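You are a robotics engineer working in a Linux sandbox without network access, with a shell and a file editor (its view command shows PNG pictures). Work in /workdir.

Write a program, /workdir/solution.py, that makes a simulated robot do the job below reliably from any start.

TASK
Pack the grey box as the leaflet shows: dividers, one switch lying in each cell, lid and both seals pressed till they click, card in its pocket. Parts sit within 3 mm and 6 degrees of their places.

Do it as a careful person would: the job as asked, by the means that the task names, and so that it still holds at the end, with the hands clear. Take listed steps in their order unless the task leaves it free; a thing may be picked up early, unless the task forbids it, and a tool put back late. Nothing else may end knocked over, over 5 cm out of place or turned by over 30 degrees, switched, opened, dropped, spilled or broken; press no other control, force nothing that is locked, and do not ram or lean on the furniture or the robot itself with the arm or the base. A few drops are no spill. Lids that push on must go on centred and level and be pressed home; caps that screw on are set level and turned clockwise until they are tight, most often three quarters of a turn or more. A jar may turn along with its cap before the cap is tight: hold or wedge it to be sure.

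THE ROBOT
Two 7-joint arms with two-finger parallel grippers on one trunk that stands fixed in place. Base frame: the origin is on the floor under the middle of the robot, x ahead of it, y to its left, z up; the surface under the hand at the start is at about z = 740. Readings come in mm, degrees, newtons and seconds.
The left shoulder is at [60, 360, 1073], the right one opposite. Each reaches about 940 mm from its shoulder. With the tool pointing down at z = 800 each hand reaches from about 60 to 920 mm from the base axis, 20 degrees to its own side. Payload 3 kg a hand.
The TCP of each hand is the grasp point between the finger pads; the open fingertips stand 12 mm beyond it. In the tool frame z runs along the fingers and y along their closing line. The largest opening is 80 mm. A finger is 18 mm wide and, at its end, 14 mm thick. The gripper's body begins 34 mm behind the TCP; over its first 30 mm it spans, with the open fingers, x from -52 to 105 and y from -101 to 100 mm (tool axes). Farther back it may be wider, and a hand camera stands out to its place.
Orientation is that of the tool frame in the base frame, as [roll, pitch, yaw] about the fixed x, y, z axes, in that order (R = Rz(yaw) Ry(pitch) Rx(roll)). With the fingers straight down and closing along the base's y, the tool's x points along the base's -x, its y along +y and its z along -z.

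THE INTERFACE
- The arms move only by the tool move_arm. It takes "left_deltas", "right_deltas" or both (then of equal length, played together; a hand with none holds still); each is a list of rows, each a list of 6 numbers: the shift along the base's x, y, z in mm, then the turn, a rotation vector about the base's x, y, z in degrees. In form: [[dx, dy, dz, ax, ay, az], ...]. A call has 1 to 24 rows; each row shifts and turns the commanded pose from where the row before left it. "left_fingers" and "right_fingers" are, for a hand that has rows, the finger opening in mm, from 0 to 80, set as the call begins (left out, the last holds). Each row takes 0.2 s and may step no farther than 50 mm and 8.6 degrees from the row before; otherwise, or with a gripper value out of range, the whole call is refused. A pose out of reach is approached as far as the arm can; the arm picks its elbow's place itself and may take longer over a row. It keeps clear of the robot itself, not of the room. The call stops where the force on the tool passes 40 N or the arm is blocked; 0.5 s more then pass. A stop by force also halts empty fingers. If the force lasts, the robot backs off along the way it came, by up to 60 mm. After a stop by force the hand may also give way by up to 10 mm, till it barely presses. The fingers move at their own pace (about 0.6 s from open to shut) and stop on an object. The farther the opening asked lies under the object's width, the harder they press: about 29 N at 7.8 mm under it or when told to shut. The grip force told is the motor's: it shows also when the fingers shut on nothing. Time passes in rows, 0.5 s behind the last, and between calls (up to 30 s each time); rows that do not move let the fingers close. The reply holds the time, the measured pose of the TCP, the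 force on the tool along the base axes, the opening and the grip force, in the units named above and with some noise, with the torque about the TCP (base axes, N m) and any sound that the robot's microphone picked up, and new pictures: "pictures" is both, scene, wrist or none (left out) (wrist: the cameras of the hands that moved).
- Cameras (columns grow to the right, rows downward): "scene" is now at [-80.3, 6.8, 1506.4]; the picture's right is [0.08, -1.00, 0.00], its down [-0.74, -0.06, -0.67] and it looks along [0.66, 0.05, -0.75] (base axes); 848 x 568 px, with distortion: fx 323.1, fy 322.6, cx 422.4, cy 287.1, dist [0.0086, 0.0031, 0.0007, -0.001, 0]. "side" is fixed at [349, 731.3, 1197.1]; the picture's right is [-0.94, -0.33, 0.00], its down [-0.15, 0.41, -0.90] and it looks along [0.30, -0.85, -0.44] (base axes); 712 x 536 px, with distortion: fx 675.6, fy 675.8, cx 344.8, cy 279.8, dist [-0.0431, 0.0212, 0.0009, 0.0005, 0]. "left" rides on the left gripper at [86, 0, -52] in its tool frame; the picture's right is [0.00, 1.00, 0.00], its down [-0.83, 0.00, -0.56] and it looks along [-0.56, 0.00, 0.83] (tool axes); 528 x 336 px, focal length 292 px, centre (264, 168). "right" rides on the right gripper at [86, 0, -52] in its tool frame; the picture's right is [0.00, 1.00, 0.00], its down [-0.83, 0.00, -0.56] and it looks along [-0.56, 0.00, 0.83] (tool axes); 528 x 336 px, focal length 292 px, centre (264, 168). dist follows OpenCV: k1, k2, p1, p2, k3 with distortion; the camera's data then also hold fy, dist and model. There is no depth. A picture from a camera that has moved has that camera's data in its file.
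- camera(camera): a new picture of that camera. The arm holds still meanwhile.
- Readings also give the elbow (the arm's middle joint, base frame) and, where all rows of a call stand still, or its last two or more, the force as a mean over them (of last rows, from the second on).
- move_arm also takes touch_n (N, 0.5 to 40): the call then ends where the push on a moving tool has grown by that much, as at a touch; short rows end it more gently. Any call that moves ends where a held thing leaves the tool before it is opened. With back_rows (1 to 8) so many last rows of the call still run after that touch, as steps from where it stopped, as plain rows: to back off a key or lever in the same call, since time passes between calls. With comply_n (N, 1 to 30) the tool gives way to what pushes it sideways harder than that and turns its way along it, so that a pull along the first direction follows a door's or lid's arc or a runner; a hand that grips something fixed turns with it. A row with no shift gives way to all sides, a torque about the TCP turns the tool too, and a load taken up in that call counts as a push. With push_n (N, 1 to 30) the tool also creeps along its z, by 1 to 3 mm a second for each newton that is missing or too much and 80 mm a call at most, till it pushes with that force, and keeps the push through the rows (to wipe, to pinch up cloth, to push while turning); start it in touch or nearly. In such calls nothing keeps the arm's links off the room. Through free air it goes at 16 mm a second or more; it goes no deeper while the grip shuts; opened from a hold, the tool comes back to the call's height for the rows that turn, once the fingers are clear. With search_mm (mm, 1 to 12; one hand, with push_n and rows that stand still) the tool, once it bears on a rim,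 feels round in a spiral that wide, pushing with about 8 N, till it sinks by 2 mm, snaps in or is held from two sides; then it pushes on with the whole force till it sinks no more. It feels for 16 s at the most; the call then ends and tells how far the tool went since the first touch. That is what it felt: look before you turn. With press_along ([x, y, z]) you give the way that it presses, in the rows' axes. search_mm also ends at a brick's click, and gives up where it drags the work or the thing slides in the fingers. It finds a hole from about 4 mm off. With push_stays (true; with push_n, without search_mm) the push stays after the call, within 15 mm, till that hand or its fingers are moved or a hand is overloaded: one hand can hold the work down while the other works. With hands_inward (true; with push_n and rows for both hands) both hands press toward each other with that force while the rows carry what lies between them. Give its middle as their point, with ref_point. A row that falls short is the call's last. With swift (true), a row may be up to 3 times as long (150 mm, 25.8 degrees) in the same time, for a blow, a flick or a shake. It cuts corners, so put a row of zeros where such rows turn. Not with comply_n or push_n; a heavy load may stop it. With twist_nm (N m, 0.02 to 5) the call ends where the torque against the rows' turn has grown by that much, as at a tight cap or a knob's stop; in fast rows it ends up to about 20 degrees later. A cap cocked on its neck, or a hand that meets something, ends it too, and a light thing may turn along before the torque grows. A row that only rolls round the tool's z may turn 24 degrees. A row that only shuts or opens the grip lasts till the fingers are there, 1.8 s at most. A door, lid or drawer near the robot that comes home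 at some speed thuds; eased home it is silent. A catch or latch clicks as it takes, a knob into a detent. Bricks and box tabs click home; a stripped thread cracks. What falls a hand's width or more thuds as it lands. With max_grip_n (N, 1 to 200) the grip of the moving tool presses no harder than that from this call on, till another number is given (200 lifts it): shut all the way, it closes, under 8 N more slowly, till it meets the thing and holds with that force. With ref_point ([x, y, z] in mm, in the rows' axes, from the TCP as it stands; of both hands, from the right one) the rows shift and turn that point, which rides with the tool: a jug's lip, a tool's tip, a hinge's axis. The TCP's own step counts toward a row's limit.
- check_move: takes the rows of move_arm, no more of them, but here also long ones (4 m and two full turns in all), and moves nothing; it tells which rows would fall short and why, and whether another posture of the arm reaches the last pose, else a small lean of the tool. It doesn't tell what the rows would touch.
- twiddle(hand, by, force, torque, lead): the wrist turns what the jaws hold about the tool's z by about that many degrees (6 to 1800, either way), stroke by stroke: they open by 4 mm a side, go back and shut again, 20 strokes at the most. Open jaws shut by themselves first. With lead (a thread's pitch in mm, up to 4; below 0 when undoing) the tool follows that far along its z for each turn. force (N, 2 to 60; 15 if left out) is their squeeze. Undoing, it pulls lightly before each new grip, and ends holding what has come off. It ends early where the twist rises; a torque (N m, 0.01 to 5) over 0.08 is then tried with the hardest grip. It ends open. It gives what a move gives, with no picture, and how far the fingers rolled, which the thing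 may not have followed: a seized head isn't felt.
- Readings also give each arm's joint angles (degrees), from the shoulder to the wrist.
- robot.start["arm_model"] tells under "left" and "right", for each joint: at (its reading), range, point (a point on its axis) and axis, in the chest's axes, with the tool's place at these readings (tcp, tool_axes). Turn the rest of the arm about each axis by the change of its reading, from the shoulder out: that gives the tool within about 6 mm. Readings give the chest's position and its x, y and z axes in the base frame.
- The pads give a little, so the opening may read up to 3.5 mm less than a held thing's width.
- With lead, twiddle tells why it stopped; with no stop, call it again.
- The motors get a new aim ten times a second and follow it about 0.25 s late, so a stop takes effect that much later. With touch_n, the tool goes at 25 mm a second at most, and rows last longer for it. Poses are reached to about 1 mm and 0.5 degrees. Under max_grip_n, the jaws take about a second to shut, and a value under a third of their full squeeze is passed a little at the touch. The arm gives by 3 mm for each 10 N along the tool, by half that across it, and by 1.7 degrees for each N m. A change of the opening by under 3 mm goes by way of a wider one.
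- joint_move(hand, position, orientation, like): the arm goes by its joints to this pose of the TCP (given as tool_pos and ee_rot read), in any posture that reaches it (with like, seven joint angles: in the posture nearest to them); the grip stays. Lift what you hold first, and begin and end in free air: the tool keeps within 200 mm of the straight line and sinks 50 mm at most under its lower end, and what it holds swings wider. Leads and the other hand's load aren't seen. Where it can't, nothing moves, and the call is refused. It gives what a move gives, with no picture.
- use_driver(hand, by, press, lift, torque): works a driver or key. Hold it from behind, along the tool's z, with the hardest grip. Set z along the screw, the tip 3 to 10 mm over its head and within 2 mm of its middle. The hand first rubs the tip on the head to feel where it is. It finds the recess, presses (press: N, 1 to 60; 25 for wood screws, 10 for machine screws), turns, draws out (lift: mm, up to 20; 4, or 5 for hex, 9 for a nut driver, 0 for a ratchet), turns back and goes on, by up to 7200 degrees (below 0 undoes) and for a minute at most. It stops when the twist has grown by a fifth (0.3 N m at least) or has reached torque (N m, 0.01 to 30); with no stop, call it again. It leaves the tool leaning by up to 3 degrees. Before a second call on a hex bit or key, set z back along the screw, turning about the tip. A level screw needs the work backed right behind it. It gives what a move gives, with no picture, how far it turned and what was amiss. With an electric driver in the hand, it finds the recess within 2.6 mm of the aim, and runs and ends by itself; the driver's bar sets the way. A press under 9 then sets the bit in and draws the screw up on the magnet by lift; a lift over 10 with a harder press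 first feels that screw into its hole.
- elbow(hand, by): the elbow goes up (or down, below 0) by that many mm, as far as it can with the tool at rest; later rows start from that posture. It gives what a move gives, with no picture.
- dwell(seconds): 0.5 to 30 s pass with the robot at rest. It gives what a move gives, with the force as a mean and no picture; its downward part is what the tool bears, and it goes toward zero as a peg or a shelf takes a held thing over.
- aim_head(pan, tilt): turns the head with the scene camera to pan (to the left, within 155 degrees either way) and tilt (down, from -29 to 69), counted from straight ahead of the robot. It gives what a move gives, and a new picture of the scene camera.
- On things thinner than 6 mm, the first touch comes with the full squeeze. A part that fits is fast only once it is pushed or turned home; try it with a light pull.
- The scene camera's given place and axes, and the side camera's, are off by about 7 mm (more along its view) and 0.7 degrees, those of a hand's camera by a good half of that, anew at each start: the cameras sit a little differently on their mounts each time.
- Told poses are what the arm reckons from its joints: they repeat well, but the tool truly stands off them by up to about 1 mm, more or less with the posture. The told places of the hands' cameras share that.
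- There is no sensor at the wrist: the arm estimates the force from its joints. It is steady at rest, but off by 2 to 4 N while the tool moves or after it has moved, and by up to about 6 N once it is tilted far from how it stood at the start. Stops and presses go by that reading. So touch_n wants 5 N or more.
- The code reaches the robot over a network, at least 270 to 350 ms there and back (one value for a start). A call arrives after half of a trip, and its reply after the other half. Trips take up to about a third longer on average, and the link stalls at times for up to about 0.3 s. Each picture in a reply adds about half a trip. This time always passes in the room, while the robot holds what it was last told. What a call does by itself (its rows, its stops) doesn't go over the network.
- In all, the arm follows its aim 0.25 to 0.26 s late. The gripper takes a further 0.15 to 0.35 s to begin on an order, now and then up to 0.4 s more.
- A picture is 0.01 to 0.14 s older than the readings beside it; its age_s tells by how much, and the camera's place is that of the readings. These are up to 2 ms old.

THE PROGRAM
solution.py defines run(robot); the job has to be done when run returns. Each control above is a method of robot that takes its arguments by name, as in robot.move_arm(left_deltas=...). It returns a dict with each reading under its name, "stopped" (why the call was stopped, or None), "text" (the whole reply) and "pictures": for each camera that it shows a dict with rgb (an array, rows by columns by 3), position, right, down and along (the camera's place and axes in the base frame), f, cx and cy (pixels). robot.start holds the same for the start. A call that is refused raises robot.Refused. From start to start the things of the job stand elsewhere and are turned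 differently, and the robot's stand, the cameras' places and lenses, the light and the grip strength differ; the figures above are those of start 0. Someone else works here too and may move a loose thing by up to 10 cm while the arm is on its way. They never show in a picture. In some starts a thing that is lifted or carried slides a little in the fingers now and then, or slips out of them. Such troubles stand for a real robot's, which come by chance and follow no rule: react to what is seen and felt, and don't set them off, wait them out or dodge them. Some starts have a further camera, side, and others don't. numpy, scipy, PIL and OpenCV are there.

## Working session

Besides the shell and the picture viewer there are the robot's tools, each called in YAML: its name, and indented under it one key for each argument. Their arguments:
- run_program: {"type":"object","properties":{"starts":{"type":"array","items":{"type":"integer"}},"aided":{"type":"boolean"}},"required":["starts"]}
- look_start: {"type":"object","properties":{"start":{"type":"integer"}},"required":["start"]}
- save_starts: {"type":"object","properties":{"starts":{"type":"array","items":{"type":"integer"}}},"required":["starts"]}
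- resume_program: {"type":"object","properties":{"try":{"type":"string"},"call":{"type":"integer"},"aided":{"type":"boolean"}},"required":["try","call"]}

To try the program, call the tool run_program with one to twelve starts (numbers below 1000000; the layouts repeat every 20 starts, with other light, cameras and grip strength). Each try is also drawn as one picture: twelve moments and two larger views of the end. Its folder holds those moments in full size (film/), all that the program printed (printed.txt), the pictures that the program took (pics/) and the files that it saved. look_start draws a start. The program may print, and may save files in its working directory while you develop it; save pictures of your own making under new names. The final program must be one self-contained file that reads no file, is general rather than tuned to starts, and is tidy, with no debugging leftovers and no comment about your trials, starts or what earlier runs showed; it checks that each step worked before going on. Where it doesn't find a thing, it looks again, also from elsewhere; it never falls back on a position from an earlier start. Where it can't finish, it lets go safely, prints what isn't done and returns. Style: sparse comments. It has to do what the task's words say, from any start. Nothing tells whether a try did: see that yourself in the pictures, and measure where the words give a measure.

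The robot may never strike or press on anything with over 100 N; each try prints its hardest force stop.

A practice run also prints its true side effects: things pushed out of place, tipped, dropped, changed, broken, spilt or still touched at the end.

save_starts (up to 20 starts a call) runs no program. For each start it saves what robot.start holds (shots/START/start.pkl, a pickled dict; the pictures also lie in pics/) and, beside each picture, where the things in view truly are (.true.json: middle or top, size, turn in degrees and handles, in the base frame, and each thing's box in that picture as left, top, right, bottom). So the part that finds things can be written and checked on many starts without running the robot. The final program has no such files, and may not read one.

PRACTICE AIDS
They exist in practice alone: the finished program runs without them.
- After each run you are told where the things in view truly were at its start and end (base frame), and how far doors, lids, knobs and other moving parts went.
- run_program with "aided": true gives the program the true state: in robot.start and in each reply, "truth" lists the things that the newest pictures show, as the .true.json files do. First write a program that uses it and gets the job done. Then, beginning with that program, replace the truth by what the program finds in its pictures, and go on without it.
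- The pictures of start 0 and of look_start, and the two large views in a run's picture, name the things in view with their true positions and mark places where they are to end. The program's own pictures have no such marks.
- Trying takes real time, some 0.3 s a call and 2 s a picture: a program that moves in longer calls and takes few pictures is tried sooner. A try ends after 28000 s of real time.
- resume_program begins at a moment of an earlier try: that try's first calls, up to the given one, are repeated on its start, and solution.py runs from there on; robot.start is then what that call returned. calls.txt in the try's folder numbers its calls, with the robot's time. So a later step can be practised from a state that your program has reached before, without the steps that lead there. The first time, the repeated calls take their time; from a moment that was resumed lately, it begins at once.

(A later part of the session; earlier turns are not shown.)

run_program:
  starts: [42,43,44,45,55,56]
  aided: true

```text
start 42: the program ran to its end; ended at 1461 s after 571 calls; force stops 0; side effects: none; picture: runs/054_start42/film.png
truly, at the start (base frame, mm): grey returnable box middle [568.0, -97.0, 760.0], turned -90.0 degrees; short divider middle [419.0, -198.0, 759.0], turned -90.0 degrees; short divider middle [385.0, -198.0, 759.0], turned -90.0 degrees; long divider middle [453.0, -198.0, 759.0], turned -90.0 degrees; finished switch middle [503.0, 138.0, 751.0], turned -170.0 degrees; finished switch middle [683.0, -104.0, 751.0], turned -100.0 degrees; finished switch middle [590.0, 189.0, 751.0], turned 12.0 degrees; finished switch middle [588.0, 114.0, 751.0], turned -18.0 degrees; finished switch middle [688.0, 152.0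, 751.0], turned -39.0 degrees; finished switch middle [683.0, 27.0, 751.0], turned -4.0 degrees; pink kanban card middle [350.0, -198.0, 768.0], turned -90.0 degrees; yellow box lid middle [386.0, 32.0, 753.0], turned -88.0 degrees; red push seal middle [695.0, -50.0, 752.0], turned -55.0 degrees; red push seal middle [681.0, -343.0, 752.0], turned -98.0 degrees; white glide track middle [588.0, 273.0, 759.0], turned -90.0 degrees; small yellow bin middle [438.0, 278.0, 761.0], turned 3.0 degrees
truly, at the end (base frame, mm): grey returnable box middle [568.0, -95.0, 760.0], turned -89.0 degrees; short divider middle [574.0, -127.0, 760.0], turned -179.0 degrees; short divider middle [574.0, -63.0, 760.0], turned 1.0 degrees; long divider middle [574.0, -95.0, 760.0], turned -89.0 degrees; finished switch middle [602.0, -95.0, 755.0], turned -88.0 degrees; finished switch middle [547.0, -160.0, 755.0], turned -89.0 degrees; finished switch middle [602.0, -30.0, 755.0], turned -88.0 degrees; finished switch middle [602.0, -160.0, 755.0], turned -89.0 degrees; finished switch middle [544.0, -32.0, 755.0], turned -89.0 degrees; finished switch middle [546.0, -96.0, 755.0], turned -89.0 degrees; pink kanban card middle [509.0, -97.0, 769.0], turned -89.0 degrees; yellow box lid middle [574.0, -95.0, 786.0], turned -89.0 degrees; red push seal middle [575.0, -205.0, 778.0], turned 98.0 degrees; red push seal middle [572.0, 15.0, 778.0], turned 162.0 degrees; short blue post middle [432.0, 598.0, 775.0], turned -90.0 degrees; first cover tip middle [590.0, -578.0, 758.0], slid to 0.0 (shut 0.0, open 4.0)
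truly, parts that move: first cover tip slides from 0 (shut) to 4 (open) mm: 0 at the start, 0 to 0 on the way, 0 at the end; second cover tip slides from 0 (shut) to 4 (open) mm: 0 at the start, 0 to 0 on the way, 0 at the end; fourth cover tip slides from 0 (shut) to 4 (open) mm: 0 at the start, 0 to 0 on the way, 0 at the end
84 a part slipped out of the fingers; 184 a part slipped out of the fingers; 216 a part slipped out of the fingers; 228 the fingers missed a switch; 310 a part slipped out of the fingers; 361 a switch is not where it was; 464 a part slipped out of the fingers; 546 a part slipped out of the fingers
cpu 248 s, calls 572

start 43: the program ran to its end; ended at 823 s after 347 calls; force stops 0; side effects: none; picture: runs/054_start43/film.png
truly, at the start (base frame, mm): grey returnable box middle [600.0, -94.0, 760.0], turned -88.0 degrees; short divider middle [469.0, -198.0, 759.0], turned -90.0 degrees; short divider middle [435.0, -198.0, 759.0], turned -90.0 degrees; long divider middle [503.0, -198.0, 759.0], turned -90.0 degrees; finished switch middle [562.0, 192.0, 751.0], turned -172.0 degrees; finished switch middle [731.0, -98.0, 751.0], turned 129.0 degrees; finished switch middle [640.0, 192.0, 751.0], turned 48.0 degrees; finished switch middle [628.0, 100.0, 751.0], turned -41.0 degrees; finished switch middle [713.0, 200.0, 751.0], turned 2.0 degrees; finished switch middle [720.0, 68.0, 751.0], turned -11.0 degrees; pink kanban card middle [400.0, -198.0, 768.0], turned -90.0 degrees; yellow box lid middle [445.0, 96.0, 753.0], turned -88.0 degrees; red push seal middle [742.0, -220.0, 752.0], turned -177.0 degrees; red push seal middle [666.0, -322.0, 752.0], turned -85.0 degrees; small yellow bin middle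 [488.0, 278.0, 761.0], turned 3.0 degrees; white glide track middle [638.0, 273.0, 759.0], turned -90.0 degrees
truly, at the end (base frame, mm): grey returnable box middle [600.0, -96.0, 760.0], turned -88.0 degrees; short divider middle [604.0, -64.0, 760.0], turned -178.0 degrees; short divider middle [607.0, -128.0, 760.0], turned -178.0 degrees; long divider middle [605.0, -96.0, 760.0], turned -88.0 degrees; finished switch middle [630.0, -29.0, 755.0], turned -89.0 degrees; finished switch middle [637.0, -159.0, 755.0], turned -88.0 degrees; finished switch middle [575.0, -33.0, 755.0], turned -88.0 degrees; finished switch middle [634.0, -95.0, 755.0], turned -88.0 degrees; finished switch middle [578.0, -97.0, 755.0], turned -88.0 degrees; finished switch middle [580.0, -160.0, 755.0], turned -88.0 degrees; pink kanban card middle [541.0, -99.0, 769.0], turned -88.0 degrees; yellow box lid middle [606.0, -96.0, 786.0], turned -88.0 degrees; red push seal middle [610.0, -206.0, 778.0], turned -173.0 degrees; red push seal middle [601.0, 14.0, 778.0], turned -43.0 degrees; short blue post middle [482.0, 598.0, 775.0], turned -90.0 degrees; steel pipe clip middle [478.0, 482.0, 753.0], turned -82.0 degrees
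truly, parts that move: first cover tip slides from 0 (shut) to 4 (open) mm: 0 at the start, 0 to 0 on the way, 0 at the end; second cover tip slides from 0 (shut) to 4 (open) mm: 0 at the start, 0 to 0 on the way, 0 at the end
55 a part slipped out of the fingers; 98 a part slipped out of the fingers; 117 a part slipped out of the fingers; 145 a part slipped out of the fingers; 288 a part slipped out of the fingers; 322 a part slipped out of the fingers
cpu 104 s, calls 348

start 44: the program ran to its end; ended at 1740 s after 647 calls; force stops 0; side effects: none; picture: runs/054_start44/film.png
truly, at the start (base frame, mm): grey returnable box middle [509.0, -107.0, 760.0], turned -89.0 degrees; short divider middle [369.0, -198.0, 759.0], turned -90.0 degrees; short divider middle [335.0, -198.0, 759.0], turned -90.0 degrees; long divider middle [403.0, -198.0, 759.0], turned -90.0 degrees; finished switch middle [645.0, 92.0, 751.0], turned -169.0 degrees; finished switch middle [488.0, 83.0, 751.0], turned -22.0 degrees; finished switch middle [529.0, 173.0, 751.0], turned 87.0 degrees; finished switch middle [572.0, 74.0, 751.0], turned 3.0 degrees; finished switch middle [721.0, 196.0, 751.0], turned 83.0 degrees; finished switch middle [645.0, -47.0, 751.0], turned 105.0 degrees; pink kanban card middle [300.0, -198.0, 768.0], turned -90.0 degrees; yellow box lid middle [341.0, 54.0, 753.0], turned -90.0 degrees; red push seal middle [400.0, -328.0, 752.0], turned 22.0 degrees; red push seal middle [524.0, -339.0, 752.0], turned 35.0 degrees; white glide track middle [538.0, 273.0, 759.0], turned -90.0 degrees; grey pipe rail middle [536.0, 350.0, 760.0], turned 0.0 degrees
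truly, at the end (base frame, mm): grey returnable box middle [515.0, -77.0, 760.0], turned -86.0 degrees; short divider middle [523.0, -109.0, 760.0], turned -176.0 degrees; short divider middle [518.0, -45.0, 760.0], turned 4.0 degrees; long divider middle [520.0, -77.0, 760.0], turned -86.0 degrees; finished switch middle [492.0, -79.0, 755.0], turned -86.0 degrees; finished switch middle [547.0, -76.0, 755.0], turned -87.0 degrees; finished switch middle [496.0, -144.0, 755.0], turned -85.0 degrees; finished switch middle [545.0, -11.0, 755.0], turned -83.0 degrees; finished switch middle [488.0, -15.0, 755.0], turned -87.0 degrees; finished switch middle [552.0, -140.0, 755.0], turned -86.0 degrees; pink kanban card middle [456.0, -81.0, 769.0], turned -86.0 degrees; yellow box lid middle [520.0, -77.0, 786.0], turned -86.0 degrees; red push seal middle [527.0, -187.0, 778.0], turned -65.0 degrees; red push seal middle [513.0, 33.0, 778.0], turned 136.0 degrees; first cover tip middle [540.0, -578.0, 758.0], slid to 0.0 (shut 0.0, open 4.0); second cover tip middle [540.0, -514.0, 758.0], slid to 0.0 (shut 0.0, open 4.0)
truly, parts that move: second cover tip slides from 0 (shut) to 4 (open) mm: 0 at the start, 0 to 0 on the way, 0 at the end; first cover tip slides from 0 (shut) to 4 (open) mm: 0 at the start, 0 to 0 on the way, 0 at the end
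28 a part slipped out of the fingers; 41 the fingers missed a short divider; 120 a short divider is not where it was; 259 a part slipped out of the fingers; 311 a part slipped out of the fingers; 326 the fingers missed a switch; 350 a switch is not where it was; 358 a switch is not where it was; 377 a part slipped out of the fingers; 486 a part slipped out of the fingers; 569 a part slipped out of the fingers; 605 a card is not where it was
cpu 314 s, calls 648

start 45: the program ran to its end; ended at 2217 s after 600 calls; force stops 0; side effects: pk switch is still touched; picture: runs/054_start45/film.png
truly, at the start (base frame, mm): grey returnable box middle [664.0, 45.0, 760.0], turned -87.0 degrees; short divider middle [519.0, -48.0, 759.0], turned -90.0 degrees; short divider middle [485.0, -48.0, 759.0], turned -90.0 degrees; long divider middle [553.0, -48.0, 759.0], turned -90.0 degrees; finished switch middle [622.0, 294.0, 751.0], turned -8.0 degrees; finished switch middle [651.0, 216.0, 751.0], turned 5.0 degrees; finished switch middle [662.0, 356.0, 751.0], turned -177.0 degrees; finished switch middle [803.0, 343.0, 751.0], turned 156.0 degrees; finished switch middle [745.0, 231.0, 751.0], turned 111.0 degrees; finished switch middle [804.0, -74.0, 751.0], turned 36.0 degrees; pink kanban card middle [450.0, -48.0, 768.0], turned -90.0 degrees; yellow box lid middle [495.0, 209.0, 753.0], turned -93.0 degrees; red push seal middle [638.0, -169.0, 752.0], turned -135.0 degrees; red push seal middle [747.0, -114.0, 752.0], turned -158.0 degrees; second cover tip middle [690.0, -364.0, 758.0], slid to 0.0 (shut 0.0, open 4.0); black switch cover middle [704.0, -366.0, 748.0], turned -9.0 degrees
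truly, at the end (base frame, mm): grey returnable box middle [672.0, 42.0, 760.0], turned -84.0 degrees; short divider middle [674.0, 74.0, 760.0], turned 6.0 degrees; short divider middle [681.0, 11.0, 760.0], turned -174.0 degrees; long divider middle [677.0, 42.0, 760.0], turned -84.0 degrees; finished switch middle [690.0, 105.0, 755.0], turned -103.0 degrees; finished switch middle [711.0, 105.0, 768.0], turned -55.0 degrees; finished switch middle [706.0, 45.0, 755.0], turned -84.0 degrees; finished switch middle [700.0, 109.0, 800.0], turned -84.0 degrees; finished switch middle [641.0, 107.0, 769.0], turned 155.0 degrees; finished switch middle [711.0, -18.0, 755.0], turned -83.0 degrees; pink kanban card middle [450.0, -48.0, 768.0], turned -90.0 degrees; yellow box lid middle [495.0, 209.0, 753.0], turned -93.0 degrees; red push seal middle [638.0, -169.0, 752.0], turned -135.0 degrees; red push seal middle [747.0, -114.0, 752.0], turned -158.0 degrees; leaflet middle [965.0, 55.0, 873.0], turned -86.0 degrees; white glide track middle [688.0, 423.0, 759.0], turned -90.0 degrees
truly, parts that move: second cover tip slides from 0 (shut) to 4 (open) mm: 0 at the start, 0 to 0 on the way, 0 at the end; first cover tip slides from 0 (shut) to 4 (open) mm: 0 at the start, 0 to 0 on the way, 0 at the end; fourth cover tip slides from 0 (shut) to 4 (open) mm: 0 at the start, 0 to 0 on the way, 0 at the end
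90 a divider may have swung in the fingers, where th; 114 a part slipped out of the fingers; 184 a part slipped out of the fingers; 200 a part slipped out of the fingers; 373 a part slipped out of the fingers; 477 a switch does not go in; 496 the fingers missed a switch; 543 a switch does not go in; 572 a switch is not where it was
cpu 686 s, calls 601

start 55: the program ran to its end; ended at 2294 s after 751 calls; force stops 0; side effects: none; picture: runs/054_start55/film.png
truly, at the start (base frame, mm): grey returnable box middle [609.0, -39.0, 760.0], turned -88.0 degrees; short divider middle [469.0, -148.0, 759.0], turned -90.0 degrees; short divider middle [435.0, -148.0, 759.0], turned -90.0 degrees; long divider middle [503.0, -148.0, 759.0], turned -90.0 degrees; finished switch middle [595.0, 221.0, 751.0], turned 19.0 degrees; finished switch middle [887.0, 222.0, 751.0], turned -24.0 degrees; finished switch middle [634.0, 128.0, 751.0], turned -20.0 degrees; finished switch middle [722.0, -3.0, 751.0], turned 69.0 degrees; finished switch middle [761.0, 249.0, 751.0], turned 74.0 degrees; finished switch middle [716.0, 134.0, 751.0], turned 19.0 degrees; pink kanban card middle [400.0, -148.0, 768.0], turned -90.0 degrees; yellow box lid middle [451.0, 100.0, 753.0], turned -87.0 degrees; red push seal middle [746.0, -78.0, 752.0], turned -49.0 degrees; red push seal middle [649.0, -260.0, 752.0], turned -176.0 degrees; white glide track middle [638.0, 323.0, 759.0], turned -90.0 degrees; grey pipe rail middle [636.0, 400.0, 760.0], turned 0.0 degrees
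truly, at the end (base frame, mm): grey returnable box middle [607.0, -41.0, 760.0], turned -88.0 degrees; short divider middle [612.0, -9.0, 760.0], turned 2.0 degrees; short divider middle [614.0, -72.0, 760.0], turned -178.0 degrees; long divider middle [613.0, -40.0, 760.0], turned -88.0 degrees; finished switch middle [641.0, -39.0, 755.0], turned -88.0 degrees; finished switch middle [587.0, -105.0, 755.0], turned -87.0 degrees; finished switch middle [639.0, 24.0, 755.0], turned -89.0 degrees; finished switch middle [584.0, -42.0, 755.0], turned -88.0 degrees; finished switch middle [582.0, 22.0, 755.0], turned -89.0 degrees; finished switch middle [643.0, -103.0, 755.0], turned -87.0 degrees; pink kanban card middle [400.0, -148.0, 768.0], turned -90.0 degrees; yellow box lid middle [613.0, -40.0, 786.0], turned -88.0 degrees; red push seal middle [766.0, 18.0, 747.0], turned -94.0 degrees; red push seal middle [616.0, -150.0, 778.0], turned -144.0 degrees; short blue post middle [482.0, 472.0, 775.0], turned -90.0 degrees; short blue post middle [482.0, 648.0, 775.0], turned -90.0 degrees
truly, parts that move: first cover tip slides from 0 (shut) to 4 (open) mm: 0 at the start, 0 to 0 on the way, 0 at the end; second cover tip slides from 0 (shut) to 4 (open) mm: 0 at the start, 0 to 0 on the way, 0 at the end
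Stopped: a seal is missing. Not done: the seals, the card.
30 a part slipped out of the fingers; 250 a part slipped out of the fingers; 293 a part slipped out of the fingers; 344 a part slipped out of the fingers; 366 a switch is not where it was; 459 a part slipped out of the fingers; 523 the fingers missed a seal; 531 the fingers missed a seal; 539 the fingers missed a seal; 550 the fingers missed a seal; 570 the fingers missed a seal; 591 the fingers missed a seal; 613 the fingers missed a seal; 635 the fingers missed a seal; 685 a part slipped out o
cpu 494 s, calls 752

start 56: the program ran to its end; ended at 955 s after 395 calls; force stops 0; side effects: none; picture: runs/054_start56/film.png
truly, at the start (base frame, mm): grey returnable box middle [664.0, -96.0, 760.0], turned -90.0 degrees; short divider middle [519.0, -198.0, 759.0], turned -90.0 degrees; short divider middle [485.0, -198.0, 759.0], turned -90.0 degrees; long divider middle [553.0, -198.0, 759.0], turned -90.0 degrees; finished switch middle [838.0, 236.0, 751.0], turned 6.0 degrees; finished switch middle [784.0, -28.0, 751.0], turned 59.0 degrees; finished switch middle [662.0, 189.0, 751.0], turned -81.0 degrees; finished switch middle [678.0, 89.0, 751.0], turned -24.0 degrees; finished switch middle [744.0, 162.0, 751.0], turned 89.0 degrees; finished switch middle [758.0, 79.0, 751.0], turned -16.0 degrees; pink kanban card middle [450.0, -198.0, 768.0], turned -90.0 degrees; yellow box lid middle [514.0, 53.0, 753.0], turned -91.0 degrees; red push seal middle [798.0, -129.0, 752.0], turned -67.0 degrees; red push seal middle [577.0, -94.0, 752.0], turned 120.0 degrees; white glide track middle [688.0, 273.0, 759.0], turned -90.0 degrees; small yellow bin middle [538.0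, 278.0, 761.0], turned 3.0 degrees
truly, at the end (base frame, mm): grey returnable box middle [664.0, -92.0, 760.0], turned -88.0 degrees; short divider middle [669.0, -60.0, 760.0], turned -178.0 degrees; short divider middle [671.0, -124.0, 760.0], turned -178.0 degrees; long divider middle [670.0, -91.0, 760.0], turned -88.0 degrees; finished switch middle [643.0, -94.0, 755.0], turned -87.0 degrees; finished switch middle [699.0, -157.0, 755.0], turned -89.0 degrees; finished switch middle [696.0, -27.0, 755.0], turned -88.0 degrees; finished switch middle [645.0, -158.0, 755.0], turned -88.0 degrees; finished switch middle [639.0, -31.0, 755.0], turned -88.0 degrees; finished switch middle [699.0, -91.0, 755.0], turned -87.0 degrees; pink kanban card middle [606.0, -94.0, 769.0], turned -88.0 degrees; yellow box lid middle [670.0, -92.0, 786.0], turned -88.0 degrees; red push seal middle [674.0, -202.0, 778.0], turned 107.0 degrees; red push seal middle [666.0, 18.0, 778.0], turned -87.0 degrees; short blue post middle [532.0, 598.0, 775.0], turned -90.0 degrees; green sign middle [456.0, 510.0, 766.0], turned -90.0 degrees
truly, parts that move: first cover tip slides from 0 (shut) to 4 (open) mm: 0 at the start, 0 to 0 on the way, 0 at the end
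80 a part slipped out of the fingers; 161 a part slipped out of the fingers; 188 a part slipped out of the fingers; 208 a part slipped out of the fingers; 232 a part slipped out of the fingers; 348 a part slipped out of the fingers
cpu 125 s, calls 396
```

```bash
cd /workdir; ls; wc -l src/*; cat build.sh; cat dev/s.sh dev/n.sh; ls runs 2>/dev/null | tail -8
```

```text
build.sh
dev
pics
runs
shots
solution.py
src
start0
  206 src/a_geometry.py
   90 src/b_models.py
  415 src/c_vision.py
  156 src/d_arm.py
  132 src/e_kinds.py
  291 src/f_bench.py
  204 src/g_plan.py
  343 src/h_task.py
 1837 total
#!/bin/bash
# usage: build.sh [extra files...]   (no args: final, without dev lines and logger)
cd /workdir
if [ $# = 0 ]; then cat src/*.py | grep -v '# dev$' > solution.py; else cat src/*.py "$@" > solution.py; fi
python3 -c "import ast;ast.parse(open('solution.py').read())"; wc -l solution.py
#!/bin/bash
# s.sh RUN [FROM TO] : short story of a run
cd /workdir; awk -v a=${2:-0} -v b=${3:-9999} '$1>=a && $1<=b' runs/$1/notes.txt | grep 'PLAN\|TROUBLE\|located\|SABOT\|SWUNG\|MOVE [sh]\|ADMIT' | sed 's/  */ /g; s/\(\.[0-9]\)[0-9]/\1/g; s/\[ /[/g' | cut -c1-110 | head -${4:-45}
#!/bin/bash
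awk -v a=$2 -v b=$3 '$1>=a && $1<=b' /workdir/runs/$1/notes.txt | grep -v 'hand): touch\| box [01]\.' | sed 's/  */ /g; s/; the commanded.*//' | cut -c1-140
052_start37
053_start36
054_start42
054_start43
054_start44
054_start45
054_start55
054_start56
```

```bash
cd /workdir; cat src/a_geometry.py src/b_models.py
```

```text
"""Packs the switch box: dividers, six switches, lid, two seals and the kanban card.

Lengths are in mm, angles in degrees. A pose is a 4 x 4 matrix in the base frame.
"""
import itertools
from collections import Counter, namedtuple
from contextlib import suppress
from functools import cache, cached_property

import cv2
import numpy as np
from scipy.ndimage import gaussian_filter1d
from scipy.optimize import least_squares, linear_sum_assignment
from scipy.spatial import ConvexHull
from scipy.spatial.transform import Rotation


# ---------------------------------------------------------------- poses

def shift(x=0.0, y=0.0, z=0.0):
    pose = np.eye(4)
    pose[:3, 3] = x, y, z
    return pose


def turn(x=0.0, y=0.0, z=0.0):
    pose = np.eye(4)
    pose[:3, :3] = cv2.Rodrigues(np.radians([x, y, z]))[0]
    return pose


def raised(pose, by):
    return shift(z=by) @ pose


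def nudge(six):
    return shift(*six[:3]) @ turn(*six[3:])


def six_of(pose):
    return np.r_[pose[:3, 3], Rotation.from_matrix(pose[:3, :3]).as_rotvec(degrees=True)]


def inv(pose):
    return np.linalg.inv(pose)


def apply(pose, points):
    return np.asarray(points, float) @ pose[:3, :3].T + pose[:3, 3]


def yaw_of(pose):
    return np.degrees(np.arctan2(pose[1, 0], pose[0, 0]))


def tilt_of(pose):
    return np.degrees(np.arccos(np.clip(pose[2, 2], -1, 1)))


def levelled(pose, pivot):
    """The pose turned upright about one of its own points."""
    return shift(*apply(pose, pivot)) @ turn(z=yaw_of(pose)) @ shift(*-np.array(pivot))


def wrap(angle, period=360):
    return (angle + period / 2) % period - period / 2


def norm(vectors):
    return np.linalg.norm(vectors, axis=-1)


def unit(vector):
    return vector / max(norm(vector), 1e-9)


def step_between(a, b):
    """The shift and the turn, both in base axes, that take pose a to pose b."""
    return np.r_[b[:3, 3] - a[:3, 3], Rotation.from_matrix(b[:3, :3] @ a[:3, :3].T).as_rotvec(degrees=True)]


def stepped(pose, step):
    moved = turn(*step[3:]) @ pose
    moved[:3, 3] = pose[:3, 3] + step[:3]
    return moved


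# ---------------------------------------------------------------- shapes

class Solid:
    """A convex body of one colour, with sample points along its edges."""

    def __init__(self, corners, paint, spacing=2.5):
        self.corners, self.paint = np.array(corners, float), paint
        hull = ConvexHull(self.corners)
        self.area = hull.area
        self.planes = np.unique(hull.equations.round(5) + 0.0, axis=0)
        samples = []
        for face, others in enumerate(hull.neighbors):
            for k, other in enumerate(others):
                first, second = hull.equations[[face, other], :3]
                if other < face or first @ second > 0.9999:
                    continue
                a, b = self.corners[np.delete(hull.simplices[face], k)]
                count = max(1, int(norm((b - a) / spacing)))
                samples += [[a + (b - a) * (i + 0.5) / count, (b - a) / norm(b - a), first, second]
                            for i in range(count)]
        self.samples = np.array(samples)


def block(xs, ys, zs, paint, spacing=2.5):
    return Solid(list(itertools.product(xs, ys, zs)), paint, spacing)


def ring(centre, radius, axis, count=20):
    angles = (np.arange(count) + 0.5) * 2 * np.pi / count
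    circle = np.c_[np.cos(angles), np.sin(angles)] * radius
    return np.insert(circle, axis, 0, axis=1) + centre


class Shape:
    """A union of solids. Lines are further closed outlines drawn on it, each with the normal of its face."""

    def __init__(self, solids, lines=()):
        self.solids, self.lines = solids, lines
        self.corners = np.vstack([s.corners for s in solids])
        self.middle = (self.corners.min(0) + self.corners.max(0)) / 2
        self.radius = norm(self.corners - self.middle).max()
        self.planes = np.vstack([s.planes for s in solids])
        self.starts = np.cumsum([0] + [len(s.planes) for s in solids[:-1]])
        samples = np.vstack([s.samples for s in solids])
        paints = np.concatenate([[s.paint] * len(s.samples) for s in solids])
        point, _, first, second = samples.transpose(1, 0, 2)
        seam = np.zeros(len(point), bool)
        for a, b in ((first, second), (second, first)):
            onward = b - a * np.sum(a * b, 1, keepdims=True)
            seam |= self.clearance(point + 0.3 * onward / norm(onward)[:, None] - 0.02 * a) < 0
        samples, paints = list(samples[~seam]), list(paints[~seam])
        for outline, normal in lines:
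            for a, b in zip(outline, np.roll(outline, 1, 0)):
                samples.append([(a + b) / 2, (b - a) / norm(b - a), normal, normal])
                paints.append('line')
        self.point, self.tangent, self.first, self.second = np.array(samples, float).transpose(1, 0, 2)
        self.paint = np.array(paints)
        sharp = np.sum(self.first * self.second, 1) < 0.8
        self.crease = sharp & ~np.isin(self.paint, ('black', 'pink')) | (self.paint == 'line')

    def clearance(self, points):
        """About how far each point is outside the shape; below zero inside."""
        heights = points @ self.planes[:, :3].T + self.planes[:, 3]
        return np.maximum.reduceat(heights, self.starts, axis=1).min(1)

    def hides(self, points, eye, margin=-0.05):
        """How much of the way from each point to the eye lies behind the shape, grown by margin; zero if none."""
        near = points @ self.planes[:, :3].T + self.planes[:, 3] - margin
        slope = eye @ self.planes[:, :3].T + self.planes[:, 3] - margin - near
        slope[np.abs(slope) < 1e-9] = 1e-9
        cross = -near / slope
        enter = np.maximum.reduceat(np.where(slope < 0, cross, 0), self.starts, axis=1).clip(0)
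        leave = np.minimum.reduceat(np.where(slope > 0, cross, 1), self.starts, axis=1).clip(None, 1)
        return np.max(leave * (enter < leave), axis=1)

    def filling(self, dice, count):
        """Random points inside the shape, and the paint of each."""
        shares = np.array([solid.area for solid in self.solids])
        solids = np.repeat(self.solids, np.int32(count * shares / shares.sum() + 1))
        points = [dice.dirichlet([1.3 / len(s.corners)] * len(s.corners)) @ s.corners for s in solids]
        return np.array(points), [s.paint for s in solids]

    @cached_property
    def skin(self):
        points = np.random.default_rng(0).uniform(self.corners.min(0), self.corners.max(0), (30000, 3))
        return np.vstack([self.point, points[abs(self.clearance(points) + 0.3) < 0.3][:2000]])

    def rests(self):
        """The clearly different turns in which the shape can lie on a level surface."""
        planes = ConvexHull(self.corners).equations
        centre = np.average([s.corners.mean(0) for s in self.solids], 0, [s.area for s in self.solids])
        feet = centre - planes[:, :3] * (planes @ np.r_[centre, 1])[:, None]
        downs = []
        for down in sorted(planes[np.max(feet @ planes[:, :3].T + planes[:, 3], 1) < 0.5, :3], key=lambda n: -abs(n).max()):
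            if all(down @ other < 0.75 for other in downs):
                downs.append(down)
        return [Rotation.align_vectors([(0, 0, -1)], [down])[0].as_matrix() for down in downs]

    def edges_from(self, eye):
        """Indices of the edge samples that show from the eye."""
        sight = eye - self.point
        first, second = np.sum(sight * self.first, 1) > 0, np.sum(sight * self.second, 1) > 0
        index = np.flatnonzero((first != second) | (first & second & self.crease))
        return index[self.hides(self.point[index], eye) <= 0]

    @cached_property
    def aspects(self):
        """Directions all round the shape and, for each, 56 of the edge samples that show from there."""
        heights, angles = np.linspace(-1, 1, 300), np.arange(300) * np.pi * (3 - np.sqrt(5))
        ways = np.c_[np.c_[np.cos(angles), np.sin(angles)] * np.sqrt(1 - heights[:, None] ** 2), heights]
        shown = [self.edges_from(self.middle + 250 * way) for way in ways]
        return ways, np.array([index[np.arange(56) * len(index) // 56] for index in shown])


def joined(base, bodies):
    """One shape made of a base and of others, each at its pose on it."""
    solids = [Solid(apply(pose, solid.corners), solid.paint) for shape, pose in bodies for solid in shape.solids]
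    lines = [(apply(pose, outline), normal) for shape, pose in bodies for outline, normal in shape.lines]
    return Shape(base.solids + solids, [*base.lines, *lines])


# ---------------------------------------------------------------- the parts, each about the middle of its foot

def box_shape():
    solids = [block((-95, 95), (-55, 55), (0, 4), 'grey'),
              block((-36.5, 36.5), (-64.3, -58), (1, 26.5), 'grey'),
              block((-36.5, 36.5), (-70, -68.5), (1, 18), 'grey')]
    for s in (1, -1):
        lug = [(s * x, y, z) for x, z in ((98, 12), (98, 33), (118, 33), (118, 26)) for y in (-13, 13)]
        solids += [block((-98, 98), (s * 55, s * 58), (0, 40), 'grey'),
                   block((s * 95, s * 98), (-55, 55), (0, 40), 'grey'),
                   block((s * 36.5, s * 40.5), (-70, -58), (1, 27.5), 'grey'),
                   Solid(lug, 'grey')]
    return Shape(solids, [(ring((x, 0, 33), 3.75, 2, 12), (0, 0, 1)) for x in (-110, 110)])


def divider_shape(half, slots, mouth):
    """A plate with slots that open at the height mouth and end half way up."""
    neck = mouth + np.sign(16 - mouth) * 3
    solids = [block((-half, half), (-1.5, 1.5), (16, 32 - mouth), 'pale', 1.5)]
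    for low, high in zip([-half] + slots, slots + [half]):
        a, b = low in slots, high in slots
        solids.append(Solid([(x, y, z) for gap, z in ((1.9, 16), (1.9, neck), (4.5, mouth))
                             for x in (low + a * gap, high - b * gap) for y in (-1.5, 1.5)], 'pale', 1.5))
    return Shape(solids)


def switch_shape():
    def turned(*rings):
        return Solid(np.vstack([ring((x, y, 11.1), radius, 1, 16) for x, y, radius in rings]), 'black', 1.5)

    return Shape([turned((-14, -9.8, 11.1), (-14, -2.4, 11.1), (14.5, -9.8, 10.5), (14.5, -2.4, 10.5)),
                  turned((-13.4, -9.8, 8.6), (-13.4, -12.3, 10.3), (-13.4, -17.7, 4.7)),
                  turned((-13.4, -17.7, 4.7), (-13.4, -21.2, 4.7)),
                  block((-20.1, -7.5), (-2.4, 21.1), (4.6, 17.6), 'white', 1.5),
                  block((-7.5, -4.6), (-2.4, 12.6), (4.6, 17.6), 'white', 1.5),
                  block((-4.6, 3.4), (-2.4, 15.2), (4.6, 17.6), 'white', 1.5)])


def lid_shape():
    solids = [block((-100.9, 100.9), (-60.95, 60.95), (0, 9.1), 'yellow'),
              block((-29.5, 29.5), (-4.75, 4.75), (9.1, 25), 'yellow')]
    solids += [block((s * 100.9, s * 118), (-13.1, 13.1), (0, 4.55), 'yellow') for s in (1, -1)]
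    return Shape(solids, [(ring((x, 0, 4.55), 3.8, 2, 12), (0, 0, 1)) for x in (-110, 110)])


def seal_shape():
    def turned(*rings):
        return Solid(np.vstack([ring((0, 0, z), radius, 2) for z, radius in rings]), 'red', 1.5)

    return Shape([turned((13, 6.85), (25, 6.85)), turned((0, 1.2), (3, 2.3), (13, 2.3))])


def finger_shape(opening):
    solids = []
    for s in (1, -1):
        pad = s * opening / 2
        solids += [block((-PAD, PAD), (pad, pad + s * 14.6), (-8, TIP), 'black'),
                   Solid([(x * half, pad + s * y, z) for half, thick, z in ((PAD, 14.6, -8), (10.5, 28, -30), (10.5, 28, -45))
                          for x in (1, -1) for y in (0, thick)], 'white', 4)]
    return Shape(solids)


@cache
def hand_shape(opening):
    """The fingers, the gripper's body, the camera on its stalk and the wrist."""
    body = [(i * x, j * y, z) for x, y, z in ((21, 93, -34), (23, 102, -42), (26, 104, -100)) for i in (1, -1) for j in (1, -1)]
    wrist = np.vstack([ring((0, 0, z), radius, 2, 12) for z, radius in ((-45, 54), (-260, 66))])
    return Shape(finger_shape(opening).solids + [Solid(body, 'white', 8), Solid(wrist, 'white', 13),
                                                 block((72, 113), (-18, 18), (-90, -48), 'black', 8),
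                                                 block((20, 72), (-18, 18), (-115, -60), 'black', 8)])


def finger_marks(opening):
    """The white strips beside the pads, which the hand's camera always sees."""
    return Shape([block((8.49, 8.5), (s * (opening / 2 + 9.57), s * (opening / 2 + 14.57)), (-5.8, 9.83), 'white', 0.5)
                  for s in (1, -1)])


TABLE = 740.0
TIP, PAD = 10.5, 8.8
DOWN = turn(y=180)
MOUNT = shift(86.3, 0, -52.1) @ turn(y=-34.2) @ turn(z=90)
BOX, SWITCH, LID, SEAL = box_shape(), switch_shape(), lid_shape(), seal_shape()
SHORT, LONG = divider_shape(54.5, [0], 32), divider_shape(94.5, [-32.17, 32.17], 0)
CARD = Shape([block((-36, 36), (-1, 1), (0, 50), 'pink', (1.5, 0.08, 1.5))])
RACK = Shape([block((-70, 70), (-9, 112), (0, 3), 'grey')])
RACK_ROWS = ((CARD, 0), (SHORT, 35), (SHORT, 69), (LONG, 103))
FULL_RACK = joined(RACK, [(shape, shift(0, behind, 3)) for shape, behind in RACK_ROWS])
```

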